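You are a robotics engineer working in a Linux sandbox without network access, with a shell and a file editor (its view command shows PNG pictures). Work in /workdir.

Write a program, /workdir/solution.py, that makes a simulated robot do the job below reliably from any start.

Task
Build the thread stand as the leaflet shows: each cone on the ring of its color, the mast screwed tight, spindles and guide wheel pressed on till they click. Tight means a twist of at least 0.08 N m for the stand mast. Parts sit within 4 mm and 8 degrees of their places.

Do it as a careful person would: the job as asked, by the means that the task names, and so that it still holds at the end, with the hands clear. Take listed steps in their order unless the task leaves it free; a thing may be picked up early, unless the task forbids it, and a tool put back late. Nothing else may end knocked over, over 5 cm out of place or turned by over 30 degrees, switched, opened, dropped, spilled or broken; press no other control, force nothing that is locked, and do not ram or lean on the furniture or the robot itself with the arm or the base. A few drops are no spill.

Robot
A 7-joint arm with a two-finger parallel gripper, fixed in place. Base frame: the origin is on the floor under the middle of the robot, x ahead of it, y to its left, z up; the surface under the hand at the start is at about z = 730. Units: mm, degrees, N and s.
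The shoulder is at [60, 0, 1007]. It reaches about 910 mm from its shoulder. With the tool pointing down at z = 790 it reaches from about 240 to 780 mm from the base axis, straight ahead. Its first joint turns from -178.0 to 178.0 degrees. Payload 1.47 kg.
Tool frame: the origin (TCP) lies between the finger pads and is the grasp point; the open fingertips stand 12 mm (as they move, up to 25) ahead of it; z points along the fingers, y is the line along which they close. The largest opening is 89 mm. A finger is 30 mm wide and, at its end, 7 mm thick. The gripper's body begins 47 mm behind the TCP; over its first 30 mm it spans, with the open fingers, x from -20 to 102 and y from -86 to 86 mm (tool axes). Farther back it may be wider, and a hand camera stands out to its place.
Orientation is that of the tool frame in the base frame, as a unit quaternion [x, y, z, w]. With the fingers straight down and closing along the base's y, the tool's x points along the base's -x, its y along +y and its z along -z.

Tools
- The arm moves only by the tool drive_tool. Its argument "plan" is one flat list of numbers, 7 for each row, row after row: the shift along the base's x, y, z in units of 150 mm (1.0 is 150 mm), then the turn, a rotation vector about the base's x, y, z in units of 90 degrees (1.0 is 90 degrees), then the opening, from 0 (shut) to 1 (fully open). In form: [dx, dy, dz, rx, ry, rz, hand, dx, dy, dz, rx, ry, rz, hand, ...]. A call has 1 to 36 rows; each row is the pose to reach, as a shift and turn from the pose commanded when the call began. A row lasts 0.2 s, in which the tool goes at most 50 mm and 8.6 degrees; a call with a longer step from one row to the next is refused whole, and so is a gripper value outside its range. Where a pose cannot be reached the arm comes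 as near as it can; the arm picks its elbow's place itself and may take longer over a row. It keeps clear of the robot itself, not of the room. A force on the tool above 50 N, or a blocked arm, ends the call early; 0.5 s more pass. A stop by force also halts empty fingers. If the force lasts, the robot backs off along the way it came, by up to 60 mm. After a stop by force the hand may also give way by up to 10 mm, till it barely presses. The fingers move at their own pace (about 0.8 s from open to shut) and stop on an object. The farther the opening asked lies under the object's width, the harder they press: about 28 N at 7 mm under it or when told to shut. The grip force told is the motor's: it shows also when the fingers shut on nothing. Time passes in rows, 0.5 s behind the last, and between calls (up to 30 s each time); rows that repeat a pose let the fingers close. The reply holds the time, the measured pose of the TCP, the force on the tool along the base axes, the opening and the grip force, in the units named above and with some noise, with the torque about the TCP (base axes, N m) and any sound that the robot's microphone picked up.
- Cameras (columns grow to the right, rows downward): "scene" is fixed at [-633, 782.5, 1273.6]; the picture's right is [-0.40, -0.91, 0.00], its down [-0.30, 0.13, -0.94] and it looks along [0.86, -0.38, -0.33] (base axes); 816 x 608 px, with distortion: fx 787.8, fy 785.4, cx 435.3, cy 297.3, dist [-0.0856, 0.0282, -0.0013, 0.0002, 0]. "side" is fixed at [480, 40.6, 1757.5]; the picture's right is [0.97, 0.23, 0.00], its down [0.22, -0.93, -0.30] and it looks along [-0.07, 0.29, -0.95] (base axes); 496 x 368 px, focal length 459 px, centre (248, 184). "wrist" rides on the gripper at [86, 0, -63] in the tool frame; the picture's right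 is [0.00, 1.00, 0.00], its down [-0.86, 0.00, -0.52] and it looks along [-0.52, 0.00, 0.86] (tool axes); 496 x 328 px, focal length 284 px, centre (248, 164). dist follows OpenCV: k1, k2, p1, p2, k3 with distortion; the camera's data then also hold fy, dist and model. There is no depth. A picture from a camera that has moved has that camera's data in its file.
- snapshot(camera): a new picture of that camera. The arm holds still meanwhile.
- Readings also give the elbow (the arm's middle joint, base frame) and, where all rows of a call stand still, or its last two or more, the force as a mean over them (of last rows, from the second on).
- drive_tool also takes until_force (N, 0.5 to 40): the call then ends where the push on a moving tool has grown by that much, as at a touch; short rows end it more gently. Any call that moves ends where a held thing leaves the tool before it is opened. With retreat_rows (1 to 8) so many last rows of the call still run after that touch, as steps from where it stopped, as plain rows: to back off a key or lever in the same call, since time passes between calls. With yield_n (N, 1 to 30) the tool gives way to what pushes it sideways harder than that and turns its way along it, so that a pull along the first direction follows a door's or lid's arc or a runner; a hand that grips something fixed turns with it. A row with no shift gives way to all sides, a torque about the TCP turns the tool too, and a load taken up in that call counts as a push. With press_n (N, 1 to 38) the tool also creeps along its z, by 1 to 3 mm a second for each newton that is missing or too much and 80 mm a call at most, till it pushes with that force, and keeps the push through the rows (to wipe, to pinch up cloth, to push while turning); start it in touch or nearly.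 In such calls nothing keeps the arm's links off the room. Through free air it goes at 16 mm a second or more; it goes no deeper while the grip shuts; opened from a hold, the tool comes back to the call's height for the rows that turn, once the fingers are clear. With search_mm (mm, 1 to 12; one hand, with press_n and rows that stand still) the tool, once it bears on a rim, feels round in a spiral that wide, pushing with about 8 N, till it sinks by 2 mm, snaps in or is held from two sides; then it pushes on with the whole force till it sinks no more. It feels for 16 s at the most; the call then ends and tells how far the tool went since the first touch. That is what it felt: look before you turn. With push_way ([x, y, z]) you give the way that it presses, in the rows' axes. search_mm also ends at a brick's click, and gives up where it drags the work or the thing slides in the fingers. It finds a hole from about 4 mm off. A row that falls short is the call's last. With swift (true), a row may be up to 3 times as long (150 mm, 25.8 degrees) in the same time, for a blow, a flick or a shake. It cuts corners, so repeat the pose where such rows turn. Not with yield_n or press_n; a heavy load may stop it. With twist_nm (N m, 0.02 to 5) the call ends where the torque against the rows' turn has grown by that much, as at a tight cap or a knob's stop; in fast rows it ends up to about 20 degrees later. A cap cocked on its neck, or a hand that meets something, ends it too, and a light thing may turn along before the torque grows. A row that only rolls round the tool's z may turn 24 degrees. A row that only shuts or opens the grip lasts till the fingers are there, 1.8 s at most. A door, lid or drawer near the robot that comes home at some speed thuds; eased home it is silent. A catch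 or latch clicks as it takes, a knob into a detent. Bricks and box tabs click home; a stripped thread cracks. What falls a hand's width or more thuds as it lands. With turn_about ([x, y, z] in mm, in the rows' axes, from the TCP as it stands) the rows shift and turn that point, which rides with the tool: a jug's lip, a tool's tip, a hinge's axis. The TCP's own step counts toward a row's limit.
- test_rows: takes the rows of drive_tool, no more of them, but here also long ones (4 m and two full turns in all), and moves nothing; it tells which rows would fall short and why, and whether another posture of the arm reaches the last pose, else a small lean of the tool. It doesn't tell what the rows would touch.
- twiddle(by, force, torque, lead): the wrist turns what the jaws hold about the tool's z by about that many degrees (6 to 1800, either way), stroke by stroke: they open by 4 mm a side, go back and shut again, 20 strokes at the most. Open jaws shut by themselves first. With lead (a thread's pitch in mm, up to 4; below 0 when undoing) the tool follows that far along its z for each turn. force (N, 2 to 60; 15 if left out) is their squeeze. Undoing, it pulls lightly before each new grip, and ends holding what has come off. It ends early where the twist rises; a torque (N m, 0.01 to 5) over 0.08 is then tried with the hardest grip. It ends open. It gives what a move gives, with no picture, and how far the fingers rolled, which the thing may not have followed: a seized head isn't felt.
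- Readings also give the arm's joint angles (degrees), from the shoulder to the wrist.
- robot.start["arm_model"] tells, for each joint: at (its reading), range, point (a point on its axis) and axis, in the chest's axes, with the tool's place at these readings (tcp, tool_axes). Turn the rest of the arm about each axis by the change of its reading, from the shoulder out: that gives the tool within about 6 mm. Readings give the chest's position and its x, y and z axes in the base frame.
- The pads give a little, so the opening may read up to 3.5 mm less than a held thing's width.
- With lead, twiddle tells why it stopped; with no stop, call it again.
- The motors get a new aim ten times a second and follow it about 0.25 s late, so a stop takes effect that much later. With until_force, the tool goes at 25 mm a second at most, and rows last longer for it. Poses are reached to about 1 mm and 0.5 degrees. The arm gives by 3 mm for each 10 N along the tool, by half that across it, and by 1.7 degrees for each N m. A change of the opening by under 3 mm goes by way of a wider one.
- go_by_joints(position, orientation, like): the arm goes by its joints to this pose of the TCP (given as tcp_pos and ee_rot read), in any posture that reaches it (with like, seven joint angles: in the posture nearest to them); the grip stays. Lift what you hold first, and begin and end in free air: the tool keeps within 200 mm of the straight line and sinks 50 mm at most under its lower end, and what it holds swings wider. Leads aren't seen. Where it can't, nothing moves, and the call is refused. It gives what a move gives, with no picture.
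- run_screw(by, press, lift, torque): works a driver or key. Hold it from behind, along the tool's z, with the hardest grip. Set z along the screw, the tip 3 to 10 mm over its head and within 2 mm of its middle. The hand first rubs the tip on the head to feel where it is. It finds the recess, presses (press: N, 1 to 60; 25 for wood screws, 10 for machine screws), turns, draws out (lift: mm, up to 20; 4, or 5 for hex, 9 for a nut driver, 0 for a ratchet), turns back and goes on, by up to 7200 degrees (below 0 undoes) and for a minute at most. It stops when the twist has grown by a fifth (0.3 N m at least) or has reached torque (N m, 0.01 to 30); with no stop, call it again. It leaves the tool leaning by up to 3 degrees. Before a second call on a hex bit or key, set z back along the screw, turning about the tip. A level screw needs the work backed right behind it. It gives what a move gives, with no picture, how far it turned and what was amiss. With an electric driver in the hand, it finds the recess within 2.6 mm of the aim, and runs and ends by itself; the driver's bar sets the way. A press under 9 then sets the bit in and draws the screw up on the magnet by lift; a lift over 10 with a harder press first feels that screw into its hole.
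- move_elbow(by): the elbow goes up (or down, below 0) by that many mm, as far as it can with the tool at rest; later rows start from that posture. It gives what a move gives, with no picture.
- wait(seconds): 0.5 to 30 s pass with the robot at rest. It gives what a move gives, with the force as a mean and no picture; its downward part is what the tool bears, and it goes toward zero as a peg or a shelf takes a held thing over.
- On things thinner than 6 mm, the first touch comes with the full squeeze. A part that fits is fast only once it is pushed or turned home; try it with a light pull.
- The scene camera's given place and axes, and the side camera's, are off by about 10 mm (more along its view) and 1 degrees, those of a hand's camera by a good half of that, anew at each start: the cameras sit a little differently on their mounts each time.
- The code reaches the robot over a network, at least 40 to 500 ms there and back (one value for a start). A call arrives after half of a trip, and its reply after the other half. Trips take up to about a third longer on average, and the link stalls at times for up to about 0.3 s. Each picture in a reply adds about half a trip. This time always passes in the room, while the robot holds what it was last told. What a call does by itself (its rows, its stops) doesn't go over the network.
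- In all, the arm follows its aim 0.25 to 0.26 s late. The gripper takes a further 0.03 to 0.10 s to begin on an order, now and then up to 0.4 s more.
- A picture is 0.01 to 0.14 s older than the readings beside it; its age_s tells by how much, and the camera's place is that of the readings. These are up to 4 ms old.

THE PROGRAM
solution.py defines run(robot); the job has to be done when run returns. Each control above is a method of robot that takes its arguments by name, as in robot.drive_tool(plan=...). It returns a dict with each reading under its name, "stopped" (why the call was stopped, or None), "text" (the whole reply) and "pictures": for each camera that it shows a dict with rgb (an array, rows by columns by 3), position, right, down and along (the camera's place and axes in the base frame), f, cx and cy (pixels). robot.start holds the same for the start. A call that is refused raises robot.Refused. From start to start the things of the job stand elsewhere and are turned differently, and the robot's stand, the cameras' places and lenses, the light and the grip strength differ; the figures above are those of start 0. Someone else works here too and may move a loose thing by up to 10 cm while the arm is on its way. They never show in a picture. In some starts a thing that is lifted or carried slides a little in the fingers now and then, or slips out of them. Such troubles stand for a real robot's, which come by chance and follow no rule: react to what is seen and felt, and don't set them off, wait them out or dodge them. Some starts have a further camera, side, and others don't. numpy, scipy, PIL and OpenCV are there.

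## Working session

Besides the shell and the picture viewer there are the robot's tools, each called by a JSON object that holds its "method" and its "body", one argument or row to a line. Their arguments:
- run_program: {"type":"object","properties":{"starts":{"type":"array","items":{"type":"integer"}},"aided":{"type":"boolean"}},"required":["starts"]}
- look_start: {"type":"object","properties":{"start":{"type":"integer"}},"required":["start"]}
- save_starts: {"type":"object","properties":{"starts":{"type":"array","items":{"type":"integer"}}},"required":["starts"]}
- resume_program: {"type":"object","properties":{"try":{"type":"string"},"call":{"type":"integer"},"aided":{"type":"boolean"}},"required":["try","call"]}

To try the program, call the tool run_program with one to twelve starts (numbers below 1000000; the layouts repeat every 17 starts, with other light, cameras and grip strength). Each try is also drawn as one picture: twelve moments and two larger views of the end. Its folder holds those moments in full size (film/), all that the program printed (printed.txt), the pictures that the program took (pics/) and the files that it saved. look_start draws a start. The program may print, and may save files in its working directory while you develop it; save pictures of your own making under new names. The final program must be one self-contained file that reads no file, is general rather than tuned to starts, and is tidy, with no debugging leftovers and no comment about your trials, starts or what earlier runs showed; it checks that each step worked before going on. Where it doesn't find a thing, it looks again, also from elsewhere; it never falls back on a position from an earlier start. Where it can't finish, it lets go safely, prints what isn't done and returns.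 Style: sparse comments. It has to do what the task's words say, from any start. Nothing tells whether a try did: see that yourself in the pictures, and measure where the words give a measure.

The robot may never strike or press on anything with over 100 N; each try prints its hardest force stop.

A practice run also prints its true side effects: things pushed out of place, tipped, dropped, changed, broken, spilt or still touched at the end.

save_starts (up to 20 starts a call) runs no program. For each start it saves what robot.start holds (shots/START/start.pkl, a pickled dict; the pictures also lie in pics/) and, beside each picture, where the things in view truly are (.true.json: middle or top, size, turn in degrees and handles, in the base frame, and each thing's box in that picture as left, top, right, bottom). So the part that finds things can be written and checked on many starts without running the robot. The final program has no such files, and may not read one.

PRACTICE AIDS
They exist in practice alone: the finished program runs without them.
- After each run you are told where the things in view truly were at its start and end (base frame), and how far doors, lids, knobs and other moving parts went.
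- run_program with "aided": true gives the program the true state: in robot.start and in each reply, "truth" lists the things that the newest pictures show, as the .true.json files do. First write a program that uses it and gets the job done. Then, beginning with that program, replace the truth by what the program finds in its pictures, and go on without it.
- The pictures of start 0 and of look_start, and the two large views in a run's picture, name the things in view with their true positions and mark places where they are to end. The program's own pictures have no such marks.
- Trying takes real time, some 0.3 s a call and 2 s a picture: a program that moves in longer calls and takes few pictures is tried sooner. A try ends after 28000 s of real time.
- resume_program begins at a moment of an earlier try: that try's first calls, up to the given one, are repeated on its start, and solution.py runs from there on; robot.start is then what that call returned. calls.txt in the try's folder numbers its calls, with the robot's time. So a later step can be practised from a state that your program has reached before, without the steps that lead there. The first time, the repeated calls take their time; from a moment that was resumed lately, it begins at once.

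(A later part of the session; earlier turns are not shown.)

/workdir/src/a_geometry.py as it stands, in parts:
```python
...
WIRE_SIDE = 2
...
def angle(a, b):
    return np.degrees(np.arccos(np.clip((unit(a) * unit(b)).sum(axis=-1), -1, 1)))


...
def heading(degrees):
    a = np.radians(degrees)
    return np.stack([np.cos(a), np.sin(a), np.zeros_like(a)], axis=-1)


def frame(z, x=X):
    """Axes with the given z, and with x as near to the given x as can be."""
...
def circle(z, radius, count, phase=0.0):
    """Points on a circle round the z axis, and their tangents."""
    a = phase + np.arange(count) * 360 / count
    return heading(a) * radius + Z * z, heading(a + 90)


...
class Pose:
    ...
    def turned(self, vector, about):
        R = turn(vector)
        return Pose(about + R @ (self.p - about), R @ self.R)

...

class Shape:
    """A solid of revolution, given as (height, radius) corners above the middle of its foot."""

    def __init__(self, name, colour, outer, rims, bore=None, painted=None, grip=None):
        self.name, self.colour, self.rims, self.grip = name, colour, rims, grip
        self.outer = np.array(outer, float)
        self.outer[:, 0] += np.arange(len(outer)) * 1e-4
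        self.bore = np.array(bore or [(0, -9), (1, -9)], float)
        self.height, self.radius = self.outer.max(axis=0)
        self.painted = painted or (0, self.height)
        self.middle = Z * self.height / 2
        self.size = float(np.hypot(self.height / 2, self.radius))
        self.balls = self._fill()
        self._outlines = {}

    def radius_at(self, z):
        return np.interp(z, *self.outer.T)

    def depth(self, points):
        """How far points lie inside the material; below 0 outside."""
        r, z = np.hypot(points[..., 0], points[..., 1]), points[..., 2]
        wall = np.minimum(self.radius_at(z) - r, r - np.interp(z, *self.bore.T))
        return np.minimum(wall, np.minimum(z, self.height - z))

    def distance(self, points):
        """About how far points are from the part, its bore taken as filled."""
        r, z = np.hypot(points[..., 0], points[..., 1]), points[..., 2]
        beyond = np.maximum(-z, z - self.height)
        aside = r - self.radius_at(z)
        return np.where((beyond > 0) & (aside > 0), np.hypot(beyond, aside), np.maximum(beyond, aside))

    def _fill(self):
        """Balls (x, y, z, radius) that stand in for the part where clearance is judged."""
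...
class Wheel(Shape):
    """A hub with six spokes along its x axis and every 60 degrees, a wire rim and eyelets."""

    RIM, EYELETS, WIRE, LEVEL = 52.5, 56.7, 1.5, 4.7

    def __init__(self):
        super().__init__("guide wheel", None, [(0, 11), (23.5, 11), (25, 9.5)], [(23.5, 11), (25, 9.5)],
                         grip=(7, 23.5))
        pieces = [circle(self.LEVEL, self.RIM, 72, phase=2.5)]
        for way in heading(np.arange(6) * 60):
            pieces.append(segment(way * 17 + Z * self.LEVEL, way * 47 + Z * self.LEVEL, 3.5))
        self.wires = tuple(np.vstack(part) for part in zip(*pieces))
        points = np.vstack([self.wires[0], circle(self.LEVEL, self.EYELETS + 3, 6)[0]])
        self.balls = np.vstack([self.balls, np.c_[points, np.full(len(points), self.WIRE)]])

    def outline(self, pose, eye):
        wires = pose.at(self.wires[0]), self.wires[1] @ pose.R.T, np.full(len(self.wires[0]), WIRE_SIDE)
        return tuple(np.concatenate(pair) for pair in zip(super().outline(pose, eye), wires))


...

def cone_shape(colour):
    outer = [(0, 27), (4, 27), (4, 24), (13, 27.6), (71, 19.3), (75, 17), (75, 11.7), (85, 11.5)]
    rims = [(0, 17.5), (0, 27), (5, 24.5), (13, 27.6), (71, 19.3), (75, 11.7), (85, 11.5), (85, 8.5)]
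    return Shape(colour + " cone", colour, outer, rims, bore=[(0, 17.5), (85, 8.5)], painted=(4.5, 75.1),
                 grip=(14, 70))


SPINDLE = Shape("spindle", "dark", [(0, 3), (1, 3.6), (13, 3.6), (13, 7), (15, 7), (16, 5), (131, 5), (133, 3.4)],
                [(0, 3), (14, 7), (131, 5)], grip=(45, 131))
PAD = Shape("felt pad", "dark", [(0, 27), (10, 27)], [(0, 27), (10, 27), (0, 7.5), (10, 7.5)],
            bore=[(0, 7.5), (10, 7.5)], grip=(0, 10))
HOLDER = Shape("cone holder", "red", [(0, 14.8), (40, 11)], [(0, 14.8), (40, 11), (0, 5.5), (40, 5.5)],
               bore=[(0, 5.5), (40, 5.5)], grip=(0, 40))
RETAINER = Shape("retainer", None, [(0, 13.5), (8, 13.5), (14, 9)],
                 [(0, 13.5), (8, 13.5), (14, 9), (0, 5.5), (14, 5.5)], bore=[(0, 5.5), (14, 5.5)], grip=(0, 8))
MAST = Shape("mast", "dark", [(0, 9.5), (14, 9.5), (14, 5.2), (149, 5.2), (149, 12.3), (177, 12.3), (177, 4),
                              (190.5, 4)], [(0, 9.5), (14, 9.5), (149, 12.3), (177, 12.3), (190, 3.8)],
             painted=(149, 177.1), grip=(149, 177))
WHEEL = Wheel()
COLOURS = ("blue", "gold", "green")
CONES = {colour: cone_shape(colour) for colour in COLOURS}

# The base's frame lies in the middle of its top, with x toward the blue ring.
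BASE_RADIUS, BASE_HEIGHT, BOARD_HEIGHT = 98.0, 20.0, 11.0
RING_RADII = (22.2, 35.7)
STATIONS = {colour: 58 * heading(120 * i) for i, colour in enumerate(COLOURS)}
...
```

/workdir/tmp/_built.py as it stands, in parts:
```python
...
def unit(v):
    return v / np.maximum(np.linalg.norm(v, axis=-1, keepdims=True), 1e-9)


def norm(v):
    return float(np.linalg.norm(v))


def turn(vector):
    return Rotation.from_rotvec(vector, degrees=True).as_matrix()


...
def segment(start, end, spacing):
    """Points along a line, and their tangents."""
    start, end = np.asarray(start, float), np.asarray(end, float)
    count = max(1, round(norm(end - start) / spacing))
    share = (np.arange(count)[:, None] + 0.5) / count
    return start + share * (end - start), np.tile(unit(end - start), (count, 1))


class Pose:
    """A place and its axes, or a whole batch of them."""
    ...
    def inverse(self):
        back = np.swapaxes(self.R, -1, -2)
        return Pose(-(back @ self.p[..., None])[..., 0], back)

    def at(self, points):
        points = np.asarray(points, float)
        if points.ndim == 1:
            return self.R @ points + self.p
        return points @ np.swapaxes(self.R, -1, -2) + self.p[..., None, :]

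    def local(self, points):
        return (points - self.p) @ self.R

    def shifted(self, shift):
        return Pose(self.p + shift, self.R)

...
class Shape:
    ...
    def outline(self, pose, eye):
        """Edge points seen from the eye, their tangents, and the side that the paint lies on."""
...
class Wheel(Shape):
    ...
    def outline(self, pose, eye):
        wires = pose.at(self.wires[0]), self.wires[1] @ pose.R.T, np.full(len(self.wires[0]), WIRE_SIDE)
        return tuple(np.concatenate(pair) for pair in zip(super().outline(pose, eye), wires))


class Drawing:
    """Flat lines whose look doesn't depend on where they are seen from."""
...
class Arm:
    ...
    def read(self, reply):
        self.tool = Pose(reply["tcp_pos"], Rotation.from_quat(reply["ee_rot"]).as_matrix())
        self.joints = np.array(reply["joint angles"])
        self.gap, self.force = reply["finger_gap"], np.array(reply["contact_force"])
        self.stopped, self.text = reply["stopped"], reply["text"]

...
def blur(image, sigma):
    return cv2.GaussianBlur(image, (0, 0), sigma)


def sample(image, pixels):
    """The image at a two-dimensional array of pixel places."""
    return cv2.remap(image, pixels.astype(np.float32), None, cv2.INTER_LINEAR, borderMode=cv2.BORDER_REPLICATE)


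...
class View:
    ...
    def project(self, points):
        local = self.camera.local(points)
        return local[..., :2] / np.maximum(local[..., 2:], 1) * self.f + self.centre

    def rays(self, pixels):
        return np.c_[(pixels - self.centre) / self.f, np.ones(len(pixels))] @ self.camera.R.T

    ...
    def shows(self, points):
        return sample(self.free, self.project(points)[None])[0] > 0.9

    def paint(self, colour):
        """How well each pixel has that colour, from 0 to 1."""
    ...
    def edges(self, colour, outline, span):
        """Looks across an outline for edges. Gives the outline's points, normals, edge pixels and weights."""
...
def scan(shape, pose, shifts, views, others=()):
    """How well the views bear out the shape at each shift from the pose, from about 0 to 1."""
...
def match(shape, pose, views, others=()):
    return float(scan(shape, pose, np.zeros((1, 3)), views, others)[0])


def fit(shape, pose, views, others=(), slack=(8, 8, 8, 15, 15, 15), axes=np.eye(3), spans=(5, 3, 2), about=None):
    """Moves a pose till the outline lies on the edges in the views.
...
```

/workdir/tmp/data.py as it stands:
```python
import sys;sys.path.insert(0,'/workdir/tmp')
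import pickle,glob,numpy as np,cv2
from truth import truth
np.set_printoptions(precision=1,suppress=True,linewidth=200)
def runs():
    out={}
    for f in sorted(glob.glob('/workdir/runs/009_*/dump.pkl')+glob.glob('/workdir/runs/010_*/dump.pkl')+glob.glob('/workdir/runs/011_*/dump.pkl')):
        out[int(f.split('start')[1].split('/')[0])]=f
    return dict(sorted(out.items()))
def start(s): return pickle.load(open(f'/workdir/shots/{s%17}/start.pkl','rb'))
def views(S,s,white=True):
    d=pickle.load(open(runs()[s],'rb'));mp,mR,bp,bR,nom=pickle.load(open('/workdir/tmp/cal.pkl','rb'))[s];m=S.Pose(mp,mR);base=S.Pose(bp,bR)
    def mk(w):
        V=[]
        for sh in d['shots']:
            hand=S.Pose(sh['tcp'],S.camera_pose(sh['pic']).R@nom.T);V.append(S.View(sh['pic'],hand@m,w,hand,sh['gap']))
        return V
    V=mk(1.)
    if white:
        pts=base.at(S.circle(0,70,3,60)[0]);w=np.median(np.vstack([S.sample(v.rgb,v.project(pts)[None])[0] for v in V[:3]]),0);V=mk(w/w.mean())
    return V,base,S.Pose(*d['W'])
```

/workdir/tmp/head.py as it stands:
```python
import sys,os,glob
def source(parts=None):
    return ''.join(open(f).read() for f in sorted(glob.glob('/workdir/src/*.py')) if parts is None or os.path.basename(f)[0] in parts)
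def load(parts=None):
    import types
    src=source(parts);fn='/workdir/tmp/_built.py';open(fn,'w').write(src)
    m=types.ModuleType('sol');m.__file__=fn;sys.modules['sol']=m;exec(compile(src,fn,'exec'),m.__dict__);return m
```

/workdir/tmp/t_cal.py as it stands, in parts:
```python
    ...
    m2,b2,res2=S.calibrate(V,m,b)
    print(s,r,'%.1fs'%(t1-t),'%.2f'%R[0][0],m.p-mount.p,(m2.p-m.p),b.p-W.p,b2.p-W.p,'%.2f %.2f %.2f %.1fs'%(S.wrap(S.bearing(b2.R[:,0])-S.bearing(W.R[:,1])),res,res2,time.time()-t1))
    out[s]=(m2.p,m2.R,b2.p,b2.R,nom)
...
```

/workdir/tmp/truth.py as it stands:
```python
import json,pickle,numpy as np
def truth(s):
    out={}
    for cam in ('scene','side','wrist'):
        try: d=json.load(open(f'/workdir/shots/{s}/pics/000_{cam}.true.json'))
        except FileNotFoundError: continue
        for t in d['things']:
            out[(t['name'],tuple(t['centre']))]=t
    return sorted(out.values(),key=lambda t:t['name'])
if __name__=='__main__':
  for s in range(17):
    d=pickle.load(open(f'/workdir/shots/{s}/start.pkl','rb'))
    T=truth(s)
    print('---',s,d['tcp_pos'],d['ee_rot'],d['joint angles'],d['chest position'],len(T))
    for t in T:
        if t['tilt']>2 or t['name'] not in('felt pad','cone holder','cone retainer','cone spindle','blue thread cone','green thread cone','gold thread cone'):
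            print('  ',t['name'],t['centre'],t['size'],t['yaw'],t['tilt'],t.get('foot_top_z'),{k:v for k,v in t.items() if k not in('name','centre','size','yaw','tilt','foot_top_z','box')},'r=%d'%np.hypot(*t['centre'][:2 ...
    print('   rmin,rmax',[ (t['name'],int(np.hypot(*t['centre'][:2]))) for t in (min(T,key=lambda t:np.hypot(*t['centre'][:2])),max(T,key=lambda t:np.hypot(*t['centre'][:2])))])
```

View /workdir/tmp/m.jpg

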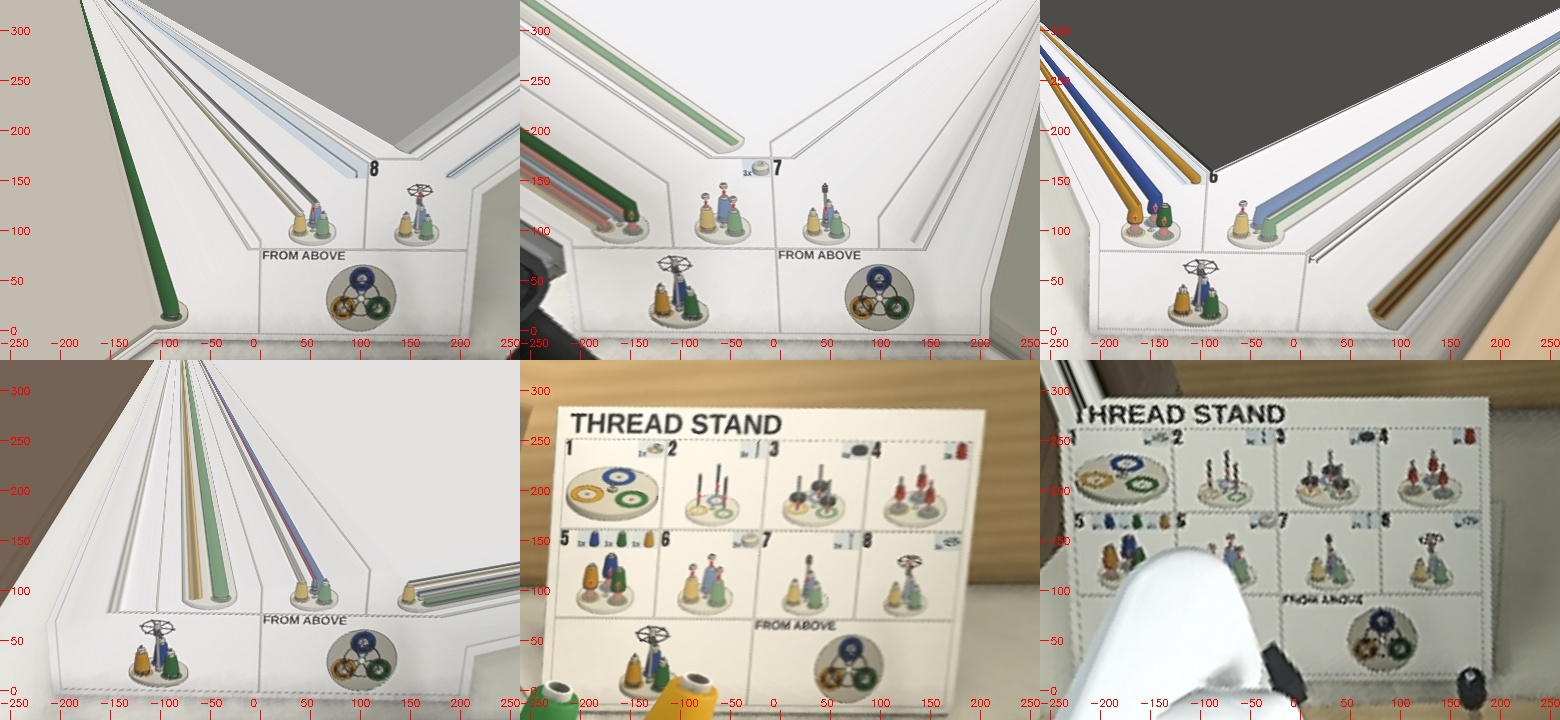

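```bash
cd /workdir && cat > tmp/leaf2.py <<'E'
import sys;sys.path.insert(0,'/workdir/tmp')
from data import *
import head,time
S=head.load('abc')
def leaf(w=203,y0=8,y1=90,y2=178):
    L=[((-w,y,0),(w,y,0)) for y in (y0,y1,y2)]+[((x,y0,0),(x,y2,0)) for x in (-w,0,w)]+[((x,y1,0),(x,y2,0)) for x in (-w/2,w/2)]
    return S.Drawing(None,[(*S.segment(a,b,7),S.WIRE_SIDE) for a,b in L])
C=[(-360,-170,0),(360,-170,0),(360,130,0),(-360,130,0)]
BOARD=S.Drawing(None,[(*S.segment(C[i-1],C[i],10),0) for i in range(4)])
for s in runs():
    V,b,W=views(S,s);t=time.time();L=leaf()
    sh=np.array([[u,v,0] for u in range(-90,91,5) for v in range(-40,61,3)])@W.R.T
    best=(-1,None)
    for yaw in range(-8,9,2):
      for tilt in (55,):
        p=W@S.Pose([0,160,-8],S.turn([0,0,yaw])@S.turn([tilt,0,0]));sc=S.scan(L,p,sh,V[1:3]+[V[4],V[5],V[8],V[9]])
        if sc.max()>best[0]:best=(sc.max(),p.shifted(sh[sc.argmax()]))
    p=S.fit(L,best[1],V,slack=(20,20,20,10,10,10),spans=(8,5,3,3,2));q=W.inverse()@p
    e=[]
    for v in V:
        pts,n,f,w=v.edges(None,L.outline(p,0),4)
        if len(pts):
            r=v.rays(f);x=p.local(v.camera.p+r*(((p.p-v.camera.p)@p.axis)/(r@p.axis))[:,None]);e.append(np.c_[p.local(pts)[:,:2],x[:,:2]])
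    e=np.vstack(e)
    bd=W.inverse()@S.fit(BOARD,W,V,slack=(20,20,.01,.01,.01,5))
    print(s,'%.2f %.2f'%(best[0],S.match(L,p,V)),q.p,S.Rotation.from_matrix(q.R).as_euler('ZYX',degrees=True),np.array([np.median(e[abs(e[:,1]-y)<.1,3]) for y in (8,90,178)]+[np.median(e[abs(e[:,0]-x)<.1,2]) for x in (-203,0,203)]),'board',bd.p,'%.1f'%(time.time()-t))
E
python3 tmp/leaf2.py 2>&1 | grep -v Warn
```

```text
  return _methods._mean(a, axis=axis, dtype=dtype,
  ret = ret.dtype.type(ret / rcount)
0 0.38 0.57 [  0.4 160.2   4.3] [ 4.1 -0.7 54.3] [   7.9   90.2  178.1 -201.5   -0.4  203.1] board [-0.  -0.9 -0. ] 0.8
1 0.37 0.56 [ 27.  174.4   1.1] [ 1.6 -1.9 53.1] [   8.1   90.1  178.5 -202.5    0.2  202.4] board [ 0.4 -0.3 -0. ] 0.7
2 0.34 0.52 [ 49.8 163.8   5.1] [-0.3 -0.6 53.7] [   7.6   90.2  178.6 -201.4    0.2  202. ] board [ 0.1  0.5 -0. ] 0.8
3 0.42 0.53 [ 10.  163.4   1.2] [ 1.9 -0.1 56.3] [   7.7   90.   177.6 -201.1    0.3  201.9] board [-0.4 -0.5 -0. ] 0.8
4 0.36 0.56 [ 49.7 172.6   2.5] [ 6.5 -1.  54.5] [   7.6   90.3  177.8 -201.2    0.6  201.5] board [-0.6 -0.4 -0. ] 0.9
5 0.41 0.55 [ 50.  188.6 -13.2] [-2.2 -0.3 60. ] [   8.    92.3  178.7 -202.    -0.   200.8] board [-0.3 -0.2 -0. ] 0.8
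6 0.39 0.59 [ -3.1 182.9   3.3] [-4.2  1.2 53. ] [   8.1   90.1  177.5 -202.6    0.   201.5] board [ 0.  -0.8 -0. ] 0.8
7 0.35 0.60 [-23.4 170.7   3.5] [ 0.8  0.2 53.5] [   8.    90.2  178.1 -201.5   -1.   202.3] board [ 0.3 -0.1 -0. ] 0.7
8 0.37 0.57 [ 57.1 145.6   3.1] [-0.2 -1.3 55.4] [   6.7   90.3  177.7 -202.3   -0.5  200.5] board [ 0.7 -0.8 -0. ] 0.8
9 0.38 0.53 [-35.1 173.6  -0.5] [ 0.5  0.2 58.6] [   6.1   90.2  178.1 -200.5   -0.   200.5] board [-0.1 -1.2 -0. ] 0.7
10 0.41 0.62 [ 10.1 171.    2.4] [ 2.2 -0.  54.1] [   7.8   90.3  178.2 -200.6    0.1  202.5] board [ 0.  -0.2 -0. ] 0.7
11 0.38 0.55 [ 17.2 164.8   1.2] [ 0.4 -1.3 53.6] [   7.9   90.2    nan -202.2   -0.   203.1] board [ 0.8  0.1 -0. ] 0.7
12 0.36 0.53 [ 43.4 177.5   5.1] [-5.9  0.1 52.6] [   8.    90.1  179.6 -201.9   -0.1  201.8] board [ 0.2 -1.1 -0. ] 0.7
13 0.38 0.57 [-52.8 151.5   1.3] [-1.4  1.5 54.2] [   8.    90.2  179.1 -201.3   -0.2  202.2] board [ 0.3 -0.9 -0. ] 0.8
14 0.39 0.57 [-31.3 187.6   2.6] [ 3.8  0.4 53.3] [   8.    90.3    nan -202.3   -0.6  202.6] board [-0.4 -0.4 -0. ] 0.7
```

```bash
cd /workdir && cat > tmp/leaf3.py <<'E'
import sys;sys.path.insert(0,'/workdir/tmp')
from data import *
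import head,time
from scipy.optimize import least_squares
S=head.load('abc')
def leaf(w,y0,y1,y2):
    L=[((-w,y,0),(w,y,0),58) for y in (y0,y1,y2)]+[((x,y0,0),(x,y2,0),24) for x in (-w,0,w)]+[((x,y1,0),(x,y2,0),12) for x in (-w/2,w/2)]
    return S.Drawing(None,[(np.linspace(a,b,n+2)[1:-1],np.tile(S.unit(np.subtract(b,a)*1.),(n,1)),S.WIRE_SIDE) for a,b,n in L])
for s,x in ((5,[50,188.6,-13,-2.2,60,202,92,178]),(9,[-35,173,-3,.5,58,202,90,178]),(8,[57,145,0,0,56,202,90,178]),(13,[-53,151,0,-1.4,56,202,90,178]),(3,[10,163,0,2,56,202,90,178])):
    V,b,W=views(S,s);x=np.array(x,float)
    P=lambda x:(leaf(x[5],8,x[6],x[7]),W@S.Pose(x[:3],S.turn([0,0,x[3]])@S.turn([x[4],0,0])))
    for span in (6,5,4,4,3,3,2):
        L,p=P(x);F=[]
        for v in V:
            o=L.outline(p,0);pts,n,f,w=v.edges(None,o,span)
            if len(pts): F.append((v,np.linalg.norm(pts[:,None]-o[0],axis=2).argmin(1),n,f,w))
        def res(x):
            L,p=P(x);q=p.at(L.points);return np.concatenate([((v.project(q[i])-f)*n).sum(1)*w for v,i,n,f,w in F])
        so=least_squares(res,x,loss='cauchy',f_scale=span/3);x=so.x
    print(s,x,np.median(abs(so.fun)),S.match(*P(x),V))
E
python3 tmp/leaf3.py 2>&1 | grep -v Warn
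```

```text
5 [ 49.7 188.7 -13.3  -2.   60.4 200.8  93.  173.7] 0.1401521001760393 0.5776360717832945
9 [-34.9 173.6  -5.7   0.4  60.5 200.6  94.8 181.8] 0.2055658050177187 0.5505862998935344
8 [ 55.4 147.2 -13.1   0.6  60.5 201.  102.3 189.6] 0.23191476831477675 0.6959937028689307
13 [-51.7 155.2  -5.5  -1.7  59.3 200.9  94.9 181.7] 0.35541922263064774 0.5455349829676823
3 [ 10.  166.2  -6.2   2.   60.  200.9  94.9 182. ] 0.1766882526510684 0.5667444167274943
```

```bash
cd /workdir && python3 - <<'E'
s=open('src/a_geometry.py').read()
a=s.index('class Shape:');b=s.index('    def radius_at')
s=s[:a]+'''class Shape:
    """A solid of revolution, given as (height, radius) corners above the middle of its foot.

    rims: its sharp circular edges. painted: the heights between which it has its colour.
    leans: the tilts at which it can come to rest. grips: the heights at which it can be held.
    """

    period = 15

    def __init__(self, name, colour, outer, rims, leans, grips, bore=None, painted=None):
        self.name, self.colour, self.rims, self.leans, self.grips = name, colour, rims, leans, grips
        self.outer = np.array(outer, float)
        self.outer[:, 0] += np.arange(len(outer)) * 1e-4
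        self.bore = np.array(bore or [(0, -9), (1, -9)], float)
        self.height, self.radius = self.outer.max(axis=0)
        self.painted = painted or (0, self.height)
        self.middle = Z * self.height / 2
        self.size = float(np.hypot(self.height / 2, self.radius))
        self.balls = self._fill()
        self._outlines = {}

'''+s[b:]
s=s.replace('''    RIM, EYELETS, WIRE, LEVEL = 52.5, 56.7, 1.5, 4.7
''','''    RIM, EYELETS, WIRE, LEVEL = 52.5, 56.7, 1.5, 4.7
    period = 60
''')
s=s.replace('''[(23.5, 11), (25, 9.5)],
                         grip=(7, 23.5))''','''[(23.5, 11), (25, 9.5)],
                         leans=(), grips=(16,))''')
a=s.index('def cone_shape');b=s.index('WHEEL = Wheel()')
s=s[:a]+'''def cone_shape(colour):
    outer = [(0, 27), (4, 27), (4, 24), (13, 27.6), (71, 19.3), (75, 17), (75, 11.7), (85, 11.5)]
    rims = [(0, 17.5), (0, 27), (5, 24.5), (13, 27.6), (71, 19.3), (75, 11.7), (85, 11.5), (85, 8.5)]
    return Shape(colour + " cone", colour, outer, rims, leans=(14, 98), grips=(58, 42),
                 bore=[(0, 17.5), (85, 8.5)], painted=(4.5, 75.1))


def lines(ends, spacing, side):
    return [(*segment(start, end, spacing), side) for start, end in ends]


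SPINDLE = Shape("spindle", None, [(0, 3), (1, 3.6), (13, 3.6), (13, 7), (15, 7), (16, 5), (131, 5), (133, 3.4)],
                [(0, 3), (14, 7), (131, 5)], leans=(90,), grips=(112, 80))
PAD = Shape("felt pad", "dark", [(0, 27), (10, 27)], [(0, 27), (10, 27), (0, 7.5), (10, 7.5)],
            leans=(20,), grips=(5, 7.5), bore=[(0, 7.5), (10, 7.5)])
HOLDER = Shape("cone holder", "red", [(0, 14.8), (40, 11)], [(0, 14.8), (40, 11), (0, 5.5), (40, 5.5)],
               leans=(25, 95, 180), grips=(28, 18), bore=[(0, 5.5), (40, 5.5)])
RETAINER = Shape("retainer", None, [(0, 13.5), (8, 13.5), (14, 9)],
                 [(0, 13.5), (8, 13.5), (14, 9), (0, 5.5), (14, 5.5)],
                 leans=(39, 90, 180), grips=(5, 6.5), bore=[(0, 5.5), (14, 5.5)])
MAST = Shape("mast", None, [(0, 9.5), (14, 9.5), (14, 5.2), (149, 5.2), (149, 12.3), (177, 12.3), (177, 4), (190.5, 4)],
             [(0, 9.5), (14, 9.5), (149, 12.3), (177, 12.3), (190, 3.8)], leans=(89,), grips=(162,))
'''+s[b:]
s=s.replace('''BASE_RADIUS, BASE_HEIGHT, BOARD_HEIGHT = 98.0, 20.0, 11.0
''','''BASE_RADIUS, BASE_HEIGHT, BOARD_HEIGHT, RACK_HEIGHT, SPINDLE_PIN = 98.0, 20.0, 11.0, 16.0, 13.0
''')
s+='''
# The board's frame lies in the middle of its top, with y toward the leaflet.
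BOARD_HALF = np.array([360.0, 150.0])
BOARD_CORNERS = np.array([[-1, -1, 0], [1, -1, 0], [1, 1, 0], [-1, 1, 0]]) * [*BOARD_HALF, 0]
BOARD = Drawing(None, lines(zip(BOARD_CORNERS, np.roll(BOARD_CORNERS, 1, axis=0)), 10, 0))

# The leaflet is an A3 card; its frame lies in the middle of its lower edge.
LEAFLET_HALF, LEAFLET_LENGTH, LEAFLET_SLOPE = 210.0, 297.0, 60.0
LEAFLET = Drawing(None, lines([((-201, y, 0), (201, y, 0)) for y in (3, 95, 182)]
                              + [((x, 8, 0), (x, 182, 0)) for x in (-205, 0, 205)]
                              + [((x, 95, 0), (x, 182, 0)) for x in (-100.5, 100.5)], 7, WIRE_SIDE))
'''
open('src/a_geometry.py','w').write(s)
E
cat > src/d_bench.py <<'E'


class Thing:
    def __init__(self, shape, pose, score=1.0):
        self.shape, self.pose, self.score = shape, pose, score
        self.seated = self.lost = False

    @property
    def middle(self):
        return self.pose.at(self.shape.middle)

    @property
    def balls(self):
        return np.c_[self.pose.at(self.shape.balls[:, :3]), self.shape.balls[:, 3]]

    def overlaps(self, other):
        return (norm(self.middle - other.middle) < self.shape.size + other.shape.size
                and min(a.shape.distance(a.pose.local(b.balls[:, :3])).min()
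                        for a, b in ((self, other), (other, self))) < -3)


def grid(reach, step):
    line = np.arange(-reach, reach + 0.1, step)
    return np.array([[x, y, 0] for y in line for x in line])


def best_views(point, views, count):
    showing = [view for view in views if view.shows(point + grid(12, 12)).mean() > 0.5]
    return sorted(showing, key=lambda view: norm(view.camera.p - point))[:count]


class Bench:
    """What is known of the workplace: where the board, base, leaflet and parts are."""

    def __init__(self, base):
        self.base, self.things, self.rack = base, [], None
        self.board = base @ Pose([-20, 0, -BASE_HEIGHT], turn(Z * -90))
        self.leaflet = self.board @ Pose([0, 165, -6], turn(X * LEAFLET_SLOPE))

    def locate_fixtures(self, views):
        self.board = self._locate(BOARD, self.board, views, grid(120, 5), (0, -3, 3))
        shifts = np.array([[x, y, 0] for x in range(-120, 121, 5) for y in range(-30, 91, 3)])
        self.leaflet = self._locate(LEAFLET, self.leaflet, views, shifts, range(-10, 11, 2))

    def _locate(self, drawing, guess, views, shifts, yaws):
        shifts, found = shifts @ self.board.R.T, []
        for yaw in yaws:
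            pose = guess.turned(Z * yaw, guess.p)
            scores = scan(drawing, pose, shifts, views)
            found.append((scores.max(), pose.shifted(shifts[scores.argmax()])))
        return fit(drawing, max(found, key=lambda pair: pair[0])[1], views, slack=(9, 9, 0.01, 0.01, 0.01, 3))

    def floor(self, points, margin=0.0):
        """The height of the table, board, rack or base under each point."""
        top = self.board.p[2]
        on_board = (np.abs(self.board.local(points)[..., :2]) < BOARD_HALF + margin).all(axis=-1)
        height = np.where(on_board, top, top - BOARD_HEIGHT)
        if self.rack is not None:
            inside = np.abs(self.rack.local(points)[..., :2]) < np.array([62, 11.5]) + 2 * margin
            height = np.where(inside.all(axis=-1), top + RACK_HEIGHT, height)
        radius = np.linalg.norm((points - self.base.p)[..., :2], axis=-1)
        return np.where(radius < BASE_RADIUS + 2 * margin, self.base.p[2], height)

    def standing_height(self, shape, points):
        """The height of an upright part's foot; a spindle only stands with its pin in the rack or the base."""
        if shape is SPINDLE:
            return np.maximum(self.floor(points), self.board.p[2] + RACK_HEIGHT) - SPINDLE_PIN
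        return self.floor(points)

    def on_table(self, points):
        x, y = self.board.local(points)[..., :2].T
        behind = self.leaflet.local(points)
        return (np.abs(x) < 560) & (y > -260) & (y < 400) & ~((np.abs(behind[..., 0]) < LEAFLET_HALF) & (behind[..., 2] < 0))

    def others(self, *but):
        return [thing for thing in self.things if not thing.lost and thing not in but]

    def hints(self, shape, views, centre, reach, axis):
        """Places for the middle of the shape that are worth a closer look, the likeliest first."""
        step, tile = 3, 24
        count = int(np.ceil(2 * reach / step / tile))
        line = (np.arange(count * tile) - count * tile / 2) * step
        places = np.dstack([*np.meshgrid(line, line), np.zeros((len(line), len(line)))]) + centre
        places[..., 2] = self.standing_height(shape, places) if axis[2] > 0.5 else self.floor(places)
        places[..., 2] += shape.height / 2 if axis[2] > 0.5 else shape.radius
        if shape.colour:
            pixels = [view.project(places) for view in views]
            free = [sample(view.free, at) for view, at in zip(views, pixels)]
            total = sum(sample(view.paint(shape.colour), at) * shown for view, at, shown in zip(views, pixels, free))
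            scores = blur(total / (sum(free) + 0.3), shape.radius / step / 2)
        else:
            scores = np.zeros(places.shape[:2], np.float32)
            for i, j in itertools.product(range(0, len(line), tile), repeat=2):
                block = places[i:i + tile, j:j + tile].reshape(-1, 3)
                middle, R = block.mean(axis=0), frame(axis)
                if self.on_table(block).any():
                    near = sorted(views, key=lambda view: norm(view.camera.p - middle))[:5]
                    scores[i:i + tile, j:j + tile] = scan(shape, Pose(middle - R @ shape.middle, R), block - middle,
                                                          near).reshape(tile, tile)
        scores *= self.on_table(places).T
        peaks = (scores == cv2.dilate(scores, np.ones((9, 9)))) & (scores > 0.15)
        return sorted(zip(scores[peaks], places[peaks]), key=lambda pair: -pair[0])

    def examine(self, shape, place, views, others):
        """The shape in the posture near that place that the views bear out best."""
        views = best_views(place, views, 4)
        others = [other for other in others if norm(other.middle - place) < 200]
        shifts = grid(max(9, min(shape.size * 0.4, 21)) // 3 * 3, 3)
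        axes = [Z] + [turn(heading(yaw) * lean) @ Z for lean in shape.leans
                      for yaw in range(0, 360, 360 if lean == 180 else 45 if lean < 45 else 10 if shape.size > 60 else 20)]
        spins = range(0, 60, 10) if shape is WHEEL else [0]
        floors = np.unique(self.floor(place + circle(0, min(shape.size, 25), 8)[0]))
        trials = []
        for axis, spin in itertools.product(axes, spins):
            R = frame(axis) @ turn(Z * spin)
            sag = ((shape.balls[:, :3] - shape.middle) @ R[2] - shape.balls[:, 3]).min()
            for floor in [self.standing_height(shape, place)] if shape is SPINDLE and axis is Z else floors:
                pose = Pose(np.r_[place[:2], floor - sag] - R @ shape.middle, R)
                scores = scan(shape, pose, shifts, views, others)
                trials.append((scores.max() + 0.08 * (axis is Z), pose.shifted(shifts[scores.argmax()])))
        trials.sort(key=lambda pair: -pair[0])
        found = [self.refine(Thing(shape, pose), views, others) for _, pose in trials[:3]]
        return max(found, key=lambda thing: thing.score + 0.02 * (thing.pose.tilt < 1))

    def refine(self, thing, views, others, slack=(8, 8, 4, 15, 15, 15)):
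        """Fits the thing to the views, and stands it squarely on the floor where it nearly does."""
        shape = thing.shape
        pose = fit(shape, thing.pose, views, others, slack)
        floor = self.standing_height(shape, pose.p)
        for way in (Z, -Z):
            if angle(pose.axis, way) < 9:
                R = frame(way, pose.R[:, 0])
                level = Pose(np.r_[pose.at(shape.middle)[:2], floor + shape.height / 2] - R @ shape.middle, R)
                level = fit(shape, level, views, others, (8, 8, 0.01, 0.01, 0.01, 15), spans=(3, 2))
                if match(shape, level, views, others) > match(shape, pose, views, others) - 0.03:
                    pose = level
        thing.pose, thing.score = pose, match(shape, pose, views, others)
        return thing

    def search(self, shape, wanted, views, centre, reach, axes=(Z,)):
        """Up to so many things of that shape that aren't known yet, the clearest first."""
        known, found = self.others(), []
        hints = [hint for axis in axes for hint in self.hints(shape, views, centre, reach, axis)]
        hints = [place for _, place in sorted(hints, key=lambda pair: -pair[0])
                 if all(other.shape.distance(other.pose.local(place)) > 2 for other in known)]
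        for place in hints[:2 * wanted + 4]:
            if all(thing.shape.distance(thing.pose.local(place)) > 2 or thing.score < 0.5 for thing in found):
                found.append(self.examine(shape, place, views, known))
        kept = []
        for thing in sorted(found, key=lambda thing: -thing.score):
            if not any(thing.overlaps(other) for other in known + kept):
                kept.append(thing)
        return kept
E
cat > tmp/t_det.py <<'E'
import sys;sys.path.insert(0,'/workdir/tmp')
from data import *
import head,time
S=head.load('abcd')
NAME={'spindle':'cone spindle','felt pad':'felt pad','cone holder':'cone holder','retainer':'cone retainer','mast':'stand mast','guide wheel':None,**{c+' cone':c+' thread cone' for c in S.COLOURS}}
for s in map(int,sys.argv[1:]):
    V,b,W=views(S,s);t=time.time();b.p[2]=761;B=S.Bench(b);B.locate_fixtures(V);T=truth(s)
    print('---',s,W.local(B.board.p),W.local(B.leaflet.p),'%.2f %.1fs'%(S.match(S.LEAFLET,B.leaflet,V),time.time()-t))
    for sh,n in [(c,1) for c in S.CONES.values()]+[(S.HOLDER,3),(S.PAD,3),(S.MAST,1),(S.SPINDLE,3),(S.WHEEL,1),(S.RETAINER,3)]:
        t=time.time();F=B.search(sh,n,V,B.board.p,520);B.things+=F[:n];o=[]
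        for f in F[:n]:
            c=[x for x in T if x['name']==NAME[sh.name]]
            if c:
                x=min(c,key=lambda x:S.norm(f.middle-x['centre']));e=S.norm(f.middle-x['centre']);dt=f.pose.tilt-x['tilt']
                o.append('%.2f'%f.score+(' e%.1f'%e if e>1.2 else '')+(' t%d/%d'%(f.pose.tilt,x['tilt']) if x['tilt'] or abs(dt)>1 else '')+(' BAD' if e>3 or abs(dt)>6 else ''))
            else: o.append('%.2f %s t%d'%(f.score,W.local(f.pose.p),f.pose.tilt))
        print('%s:'%sh.name[:6],', '.join(o),'| %s'%('%.2f'%F[n].score if len(F)>n else '-'),'MISSING' if len(F)<n else '','%.0fs;'%(time.time()-t),end=' ')
    print()
E
python3 tmp/t_det.py 5 0
```

```text
--- 5 [ -0.3 -20.2  -0. ] [ 49.5 190.4  -6. ] 0.65 1.8s
blue c: 0.56 e1.2 t95/98 | 0.18  1s; gold c: 0.74 | 0.25  1s; green : 0.22 e333.8 t93/0 BAD | 0.18  1s; cone h: 0.89, 0.70 t95/95 | - MISSING 0s; felt p: 0.72 e1.2 t16/17, 0.67 t15/16, 0.32 e158.6 t24/16 BAD | 0.19  1s; mast: 0.59 | 0.36  4s; spindl: 0.70, 0.68, 0.66 | 0.48  5s; guide : 0.47 [366.1  32.3  -4.1] t14 | -  2s; retain: 0.73, 0.65 t41/39, 0.64 t179/180 | 0.40  4s; 
--- 0 [ -0.  -20.9  -0. ] [ -1.3 165.2  -6. ] 0.58 1.7s
blue c: 0.75 | 0.19  1s; gold c: 0.72 | 0.18  1s; green : 0.75 e1.3 | 0.25  1s; cone h: 0.86, 0.86, 0.85 | -  1s; felt p: 0.77, 0.75, 0.64 | 0.18  1s; mast: 0.61 | 0.37  3s; spindl: 0.73, 0.66, 0.66 | 0.41  6s; guide : 0.59 [288.4  15.2  -0. ] t0 | 0.21  3s; retain: 0.74 e4.3 t178/0 BAD, 0.73, 0.59 | 0.43  4s; 
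```

```bash
cd /workdir && python3 - <<'E'
s=open('src/d_bench.py').read()
a=s.index('    def on_table');b=s.index('    def others')
s=s[:a]+'''    def on_table(self, points):
        place, card = self.board.local(points), self.leaflet.local(points)
        behind_leaflet = (np.abs(card[..., 0]) < LEAFLET_HALF) & (card[..., 2] < 0)
        return (np.abs(place[..., :2] - [0, 60]) < [560, 330]).all(axis=-1) & ~behind_leaflet

'''+s[b:]
s=s.replace("self.on_table(places).T","self.on_table(places)")
open('src/d_bench.py','w').write(s)
E
export OMP_NUM_THREADS=1 OPENBLAS_NUM_THREADS=1; (python3 tmp/t_det.py 0 1 2 3 4 5 6 7 > tmp/o1.txt &  python3 tmp/t_det.py 8 9 10 11 12 13 14 > tmp/o2.txt; wait); cat tmp/o1.txt tmp/o2.txt | sed 's/  [0-9]*s;/;/g'
```

```text
--- 0 [ -0.  -20.9  -0. ] [ -1.3 165.2  -6. ] 0.58 1.8s
blue c: 0.75 | 0.19; gold c: 0.72 | 0.18; green : 0.75 e1.3 | 0.25; cone h: 0.86, 0.86, 0.85 | -; felt p: 0.77, 0.75, 0.64 | 0.18; mast: 0.61 | 0.37; spindl: 0.73, 0.66, 0.66 | 0.41; guide : 0.59 [288.4  15.2  -0. ] t0 | 0.21; retain: 0.74 e4.3 t178/0 BAD, 0.73, 0.59 | 0.43; 
--- 1 [  0.4 -20.3  -0. ] [ 25.6 179.3  -6. ] 0.64 2.2s
blue c: 0.77 | 0.18; gold c: 0.75 | 0.27; green : 0.73 | 0.24; cone h: 0.88, 0.87, 0.85 | -; felt p: 0.76, 0.75 t15/15, 0.74 | 0.20; mast: 0.60 | 0.41; spindl: 0.75, 0.70, 0.69 | 0.42; guide : 0.61 [322.9  60.3  -0. ] t0 | 0.00; retain: 0.73, 0.73, 0.62 | 0.43; 
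--- 2 [  0.1 -19.5  -0. ] [ 48.7 169.6  -6. ] 0.53 1.5s
blue c: 0.71 | 0.20; gold c: 0.73 | 0.25; green : 0.75 | 0.26; cone h: 0.87, 0.85, 0.79 | -; felt p: 0.76, 0.75 t15/15, 0.63 t15/16 | 0.18; mast: 0.59 | 0.38; spindl: 0.72, 0.66, 0.65 | 0.49; guide : 0.47 [ 419.3 -100.6  -11. ] t0 | 0.14; retain: 0.76, 0.59, 0.51 t42/38 | 0.41; 
--- 3 [ -0.4 -20.5  -0. ] [  9.9 165.   -6. ] 0.65 1.4s
blue c: 0.42 e2.8 t90/98 BAD | 0.15; gold c: 0.76 | 0.18; green : 0.74 | 0.29; cone h: 0.89, 0.86, 0.82 | -; felt p: 0.76, 0.71, 0.70 t16/16 | 0.21; mast: 0.60 | 0.38; spindl: 0.73, 0.70, 0.68 | 0.34; guide : 0.61 [312.8 112.8  -0. ] t0 | 0.16; retain: 0.74, 0.73, 0.71 | 0.40; 
--- 4 [ -0.7 -20.4  -0. ] [ 48.4 176.8  -6. ] 0.57 1.7s
blue c: 0.74 | 0.26; gold c: 0.75 | 0.24; green : 0.74 | 0.20; cone h: 0.88, 0.85, 0.71 e1.7 t87/95 BAD | -; felt p: 0.76, 0.71, 0.69 | 0.17; mast: 0.56 | 0.39; spindl: 0.73, 0.68, 0.66 | 0.38; guide : 0.58 [249.8  63.9  -0. ] t0 | 0.10; retain: 0.76, 0.69, 0.56 | 0.42; 
--- 5 [ -0.3 -20.2  -0. ] [ 49.5 190.4  -6. ] 0.65 1.6s
blue c: 0.56 e1.2 t95/98 | 0.18; gold c: 0.74 | 0.25; green : 0.70 | 0.22; cone h: 0.89, 0.86, 0.70 t95/95 | -; felt p: 0.74 t24/24, 0.72 e1.2 t16/17, 0.67 t15/16 | 0.32; mast: 0.59 | 0.36; spindl: 0.70, 0.68, 0.66 | 0.48; guide : 0.47 [366.1  32.3  -4.1] t14 | -; retain: 0.73, 0.65 t41/39, 0.64 t179/180 | 0.42; 
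--- 6 [ -0.  -20.7  -0. ] [ -2.  188.7  -6. ] 0.63 1.5s
blue c: 0.60 t96/98 | 0.22; gold c: 0.72 e1.3 t14/14 | 0.23; green : 0.76 | 0.19; cone h: 0.89, 0.84, 0.79 | -; felt p: 0.77, 0.75, 0.75 | 0.19; mast: 0.60 | 0.37; spindl: 0.73, 0.68, 0.67 | 0.34; guide : 0.55 [324.3  72.2  -0. ] t0 | 0.16; retain: 0.73, 0.70, 0.64 | 0.43; 
--- 7 [  0.2 -20.1  -0. ] [-24.2 176.2  -6. ] 0.61 1.4s
blue c: 0.74 | 0.19; gold c: 0.76 | 0.25; green : 0.48 e2.7 t97/98 | 0.26; cone h: 0.88, 0.86, 0.84 | -; felt p: 0.77, 0.75 t13/14, 0.73 | 0.20; mast: 0.59 | 0.39; spindl: 0.71, 0.69, 0.68 | 0.38; guide : 0.61 [265.3  34.7  -0. ] t0 | 0.17; retain: 0.74, 0.65, 0.62 | 0.45; 
--- 8 [  0.7 -20.8  -0. ] [ 55.1 149.5  -6. ] 0.60 1.8s
blue c: 0.75 | 0.21; gold c: 0.75 | 0.22; green : 0.40 e15.7 t94/98 BAD | 0.19; cone h: 0.87, 0.84 e1.2, 0.77 e1.3 t95/95 | -; felt p: 0.77, 0.74, 0.72 t24/24 | 0.24; mast: 0.62 | 0.34; spindl: 0.72, 0.69, 0.68 e1.3 | 0.37; guide : 0.56 [351.    7.3  -0. ] t0 | 0.12; retain: 0.76 e1.2, 0.61, 0.48 e1.2 t47/44 | 0.43; 
--- 9 [ -0.1 -21.2  -0. ] [-34.9 172.2  -6. ] 0.57 2.2s
blue c: 0.77 | 0.20; gold c: 0.68 e2.5 t14/15 | 0.22; green : 0.71 | 0.17; cone h: 0.85, 0.83, 0.81 | -; felt p: 0.75, 0.72, 0.68 | 0.18; mast: 0.53 | 0.39; spindl: 0.71, 0.67, 0.67 | 0.39; guide : 0.56 [245.4  55.   -0. ] t0 | 0.15; retain: 0.75, 0.72, 0.45 e293.3 t172/0 BAD | 0.38; 
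--- 10 [  0.  -20.2  -0. ] [  9.5 175.9  -6. ] 0.62 1.7s
blue c: 0.74 | 0.18; gold c: 0.76 t12/13 | 0.30; green : 0.74 | 0.21; cone h: 0.86, 0.85, 0.84 | -; felt p: 0.77, 0.76, 0.74 t15/15 | 0.18; mast: 0.62 | 0.39; spindl: 0.72, 0.68, 0.67 | 0.40; guide : 0.60 [272.    4.7  -0. ] t0 | 0.14; retain: 0.77, 0.71, 0.61 | 0.45; 
--- 11 [  0.8 -19.9  -0. ] [ 16.  169.5  -6. ] 0.60 1.6s
blue c: 0.73 | 0.15; gold c: 0.72 | 0.25; green : 0.74 | 0.26; cone h: 0.84, 0.80, 0.76 t95/95 | -; felt p: 0.78 e1.2, 0.76, 0.65 e1.3 | 0.17; mast: 0.59 e1.3 | 0.42; spindl: 0.75, 0.69, 0.67 | 0.38; guide : 0.61 [290.3  38.2  -0. ] t0 | 0.05; retain: 0.75, 0.61, 0.49 t43/39 | 0.40; 
--- 12 [  0.2 -21.1  -0. ] [ 43.1 183.8  -6. ] 0.59 1.5s
blue c: 0.72 | 0.18; gold c: 0.72 | 0.25; green : 0.69 | 0.14; cone h: 0.86, 0.85, 0.73 e1.4 t88/95 BAD | -; felt p: 0.75, 0.67, 0.67 | 0.20; mast: 0.57 e1.2 | 0.41; spindl: 0.72, 0.68, 0.66 | 0.48; guide : 0.57 [288.5  15.6  -0. ] t0 | 0.21; retain: 0.71 e4.6 t177/0 BAD, 0.57, 0.48 t41/38 | 0.41; 
--- 13 [  0.3 -21.   -0. ] [-51.8 155.8  -6. ] 0.59 2.0s
blue c: 0.57 t96/98 | 0.20; gold c: 0.75 | 0.20; green : 0.74 | 0.16; cone h: 0.86, 0.82, 0.80 | -; felt p: 0.78, 0.77, 0.67 e1.3 | 0.20; mast: 0.62 | 0.45; spindl: 0.76, 0.72, 0.69 | 0.53; guide : 0.59 [326.6  69.5  -0. ] t0 | 0.15; retain: 0.62, 0.62, 0.61 | 0.40; 
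--- 14 [ -0.6 -20.4  -0. ] [-32.5 193.   -6. ] 0.61 1.8s
blue c: 0.71 | 0.19; gold c: 0.69 t13/14 | 0.27; green : 0.71 | 0.21; cone h: 0.87, 0.83, 0.80 e1.8 | -; felt p: 0.76, 0.72, 0.72 e1.6 t16/17 | 0.20; mast: 0.58 | 0.40; spindl: 0.69, 0.66, 0.64 | 0.43; guide : 0.56 [308.1  84.7  -0. ] t0 | 0.11; retain: 0.65, 0.51 e1.9 t43/39, 0.49 t37/33 | 0.41; 
```

```bash
cd /workdir && cat > tmp/t_crop.py <<'E'
import sys;sys.path.insert(0,'/workdir/tmp')
from data import *
import head,time
S=head.load('abcd')
def crop(v,p,shape=None,pose=None,r=30,k=160):
    c=v.project(p);h=r*v.f/S.norm(p-v.camera.p);g=np.linspace(-h,h,k);px=np.dstack(np.meshgrid(g,g))+c
    im=cv2.remap(v.rgb,px.astype(np.float32),None,cv2.INTER_CUBIC).clip(0,255).astype(np.uint8)[...,::-1].copy()
    if shape:
        o=shape.outline(pose,v.camera.p)
        for q,s in zip((v.project(o[0])-c+h)/(2*h)*(k-1),o[2]): cv2.circle(im,tuple(q.round().astype(int)),1,(0,255,0) if s else (0,0,255),-1)
    return im
if __name__=='__main__':
  rows=[]
  for s,name,sel,sh in [(0,'cone retainer',lambda t:t['centre'][0]==578,S.RETAINER),(12,'cone retainer',lambda t:t['centre'][0]==737,S.RETAINER),(5,'cone retainer',lambda t:t['tilt']>170,S.RETAINER),(13,'cone retainer',lambda t:1,S.RETAINER),(9,'cone retainer',lambda t:t['tilt']>20,S.RETAINER),(11,'cone retainer',lambda t:t['tilt']>20,S.RETAINER),(4,'cone holder',lambda t:t['tilt']>20,S.HOLDER),(8,'green thread cone',lambda t:1,S.CONES['green']),(3,'blue thread cone',lambda t:1,S.CONES['blue']),(6,'blue thread cone',lambda t:1,S.CONES['blue'])]:
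    V,b,W=views(S,s);b.p[2]=761;B=S.Bench(b);t=[t for t in truth(s) if t['name']==name and sel(t)][0];p=np.array(t['centre'])
    th=B.examine(sh,p,V,[]);vs=S.best_views(p,V,3);r=sh.size*1.5
    ims=sum([[crop(v,p,r=r),crop(v,p,sh,th.pose,r=r)] for v in vs],[]);ims+=[ims[0]*0]*(6-len(ims));rows.append(np.hstack(ims));print(s,t['tilt'],th.pose.tilt,th.middle-p,th.score)
  cv2.imwrite('tmp/m.png',np.hstack([np.vstack(rows[:5]),np.vstack(rows[5:])]))
E
python3 tmp/t_crop.py
```

```text
0 0 1.1131846416284069e-05 [0.1 0.2 0. ] 0.7218161146724777
12 0 177.53437702842731 [-0.1 -0.2 -4.5] 0.7092182165022742
5 180 179.99997860449375 [-0.2  0.2 -0. ] 0.6353655010080894
13 0 2.699869328381916e-06 [-0.  -0.3 -0. ] 0.6188037939942926
9 41 50.74400839557059 [-0.2 -0.7 -1. ] 0.3796779829004289
11 39 43.983937818407384 [1.  0.5 0.1] 0.4916331544375604
4 95 88.2691485964683 [-1.5  0.3  0.7] 0.7046363070516216
8 98 94.85935046996464 [-10.2  11.7   0. ] 0.40641187636644405
3 98 93.09444555831982 [-2.6 -3.1  3.2] 0.4307785741162642
6 98 96.57473678193533 [ 0.3 -0.6  0.1] 0.59979683403434
```

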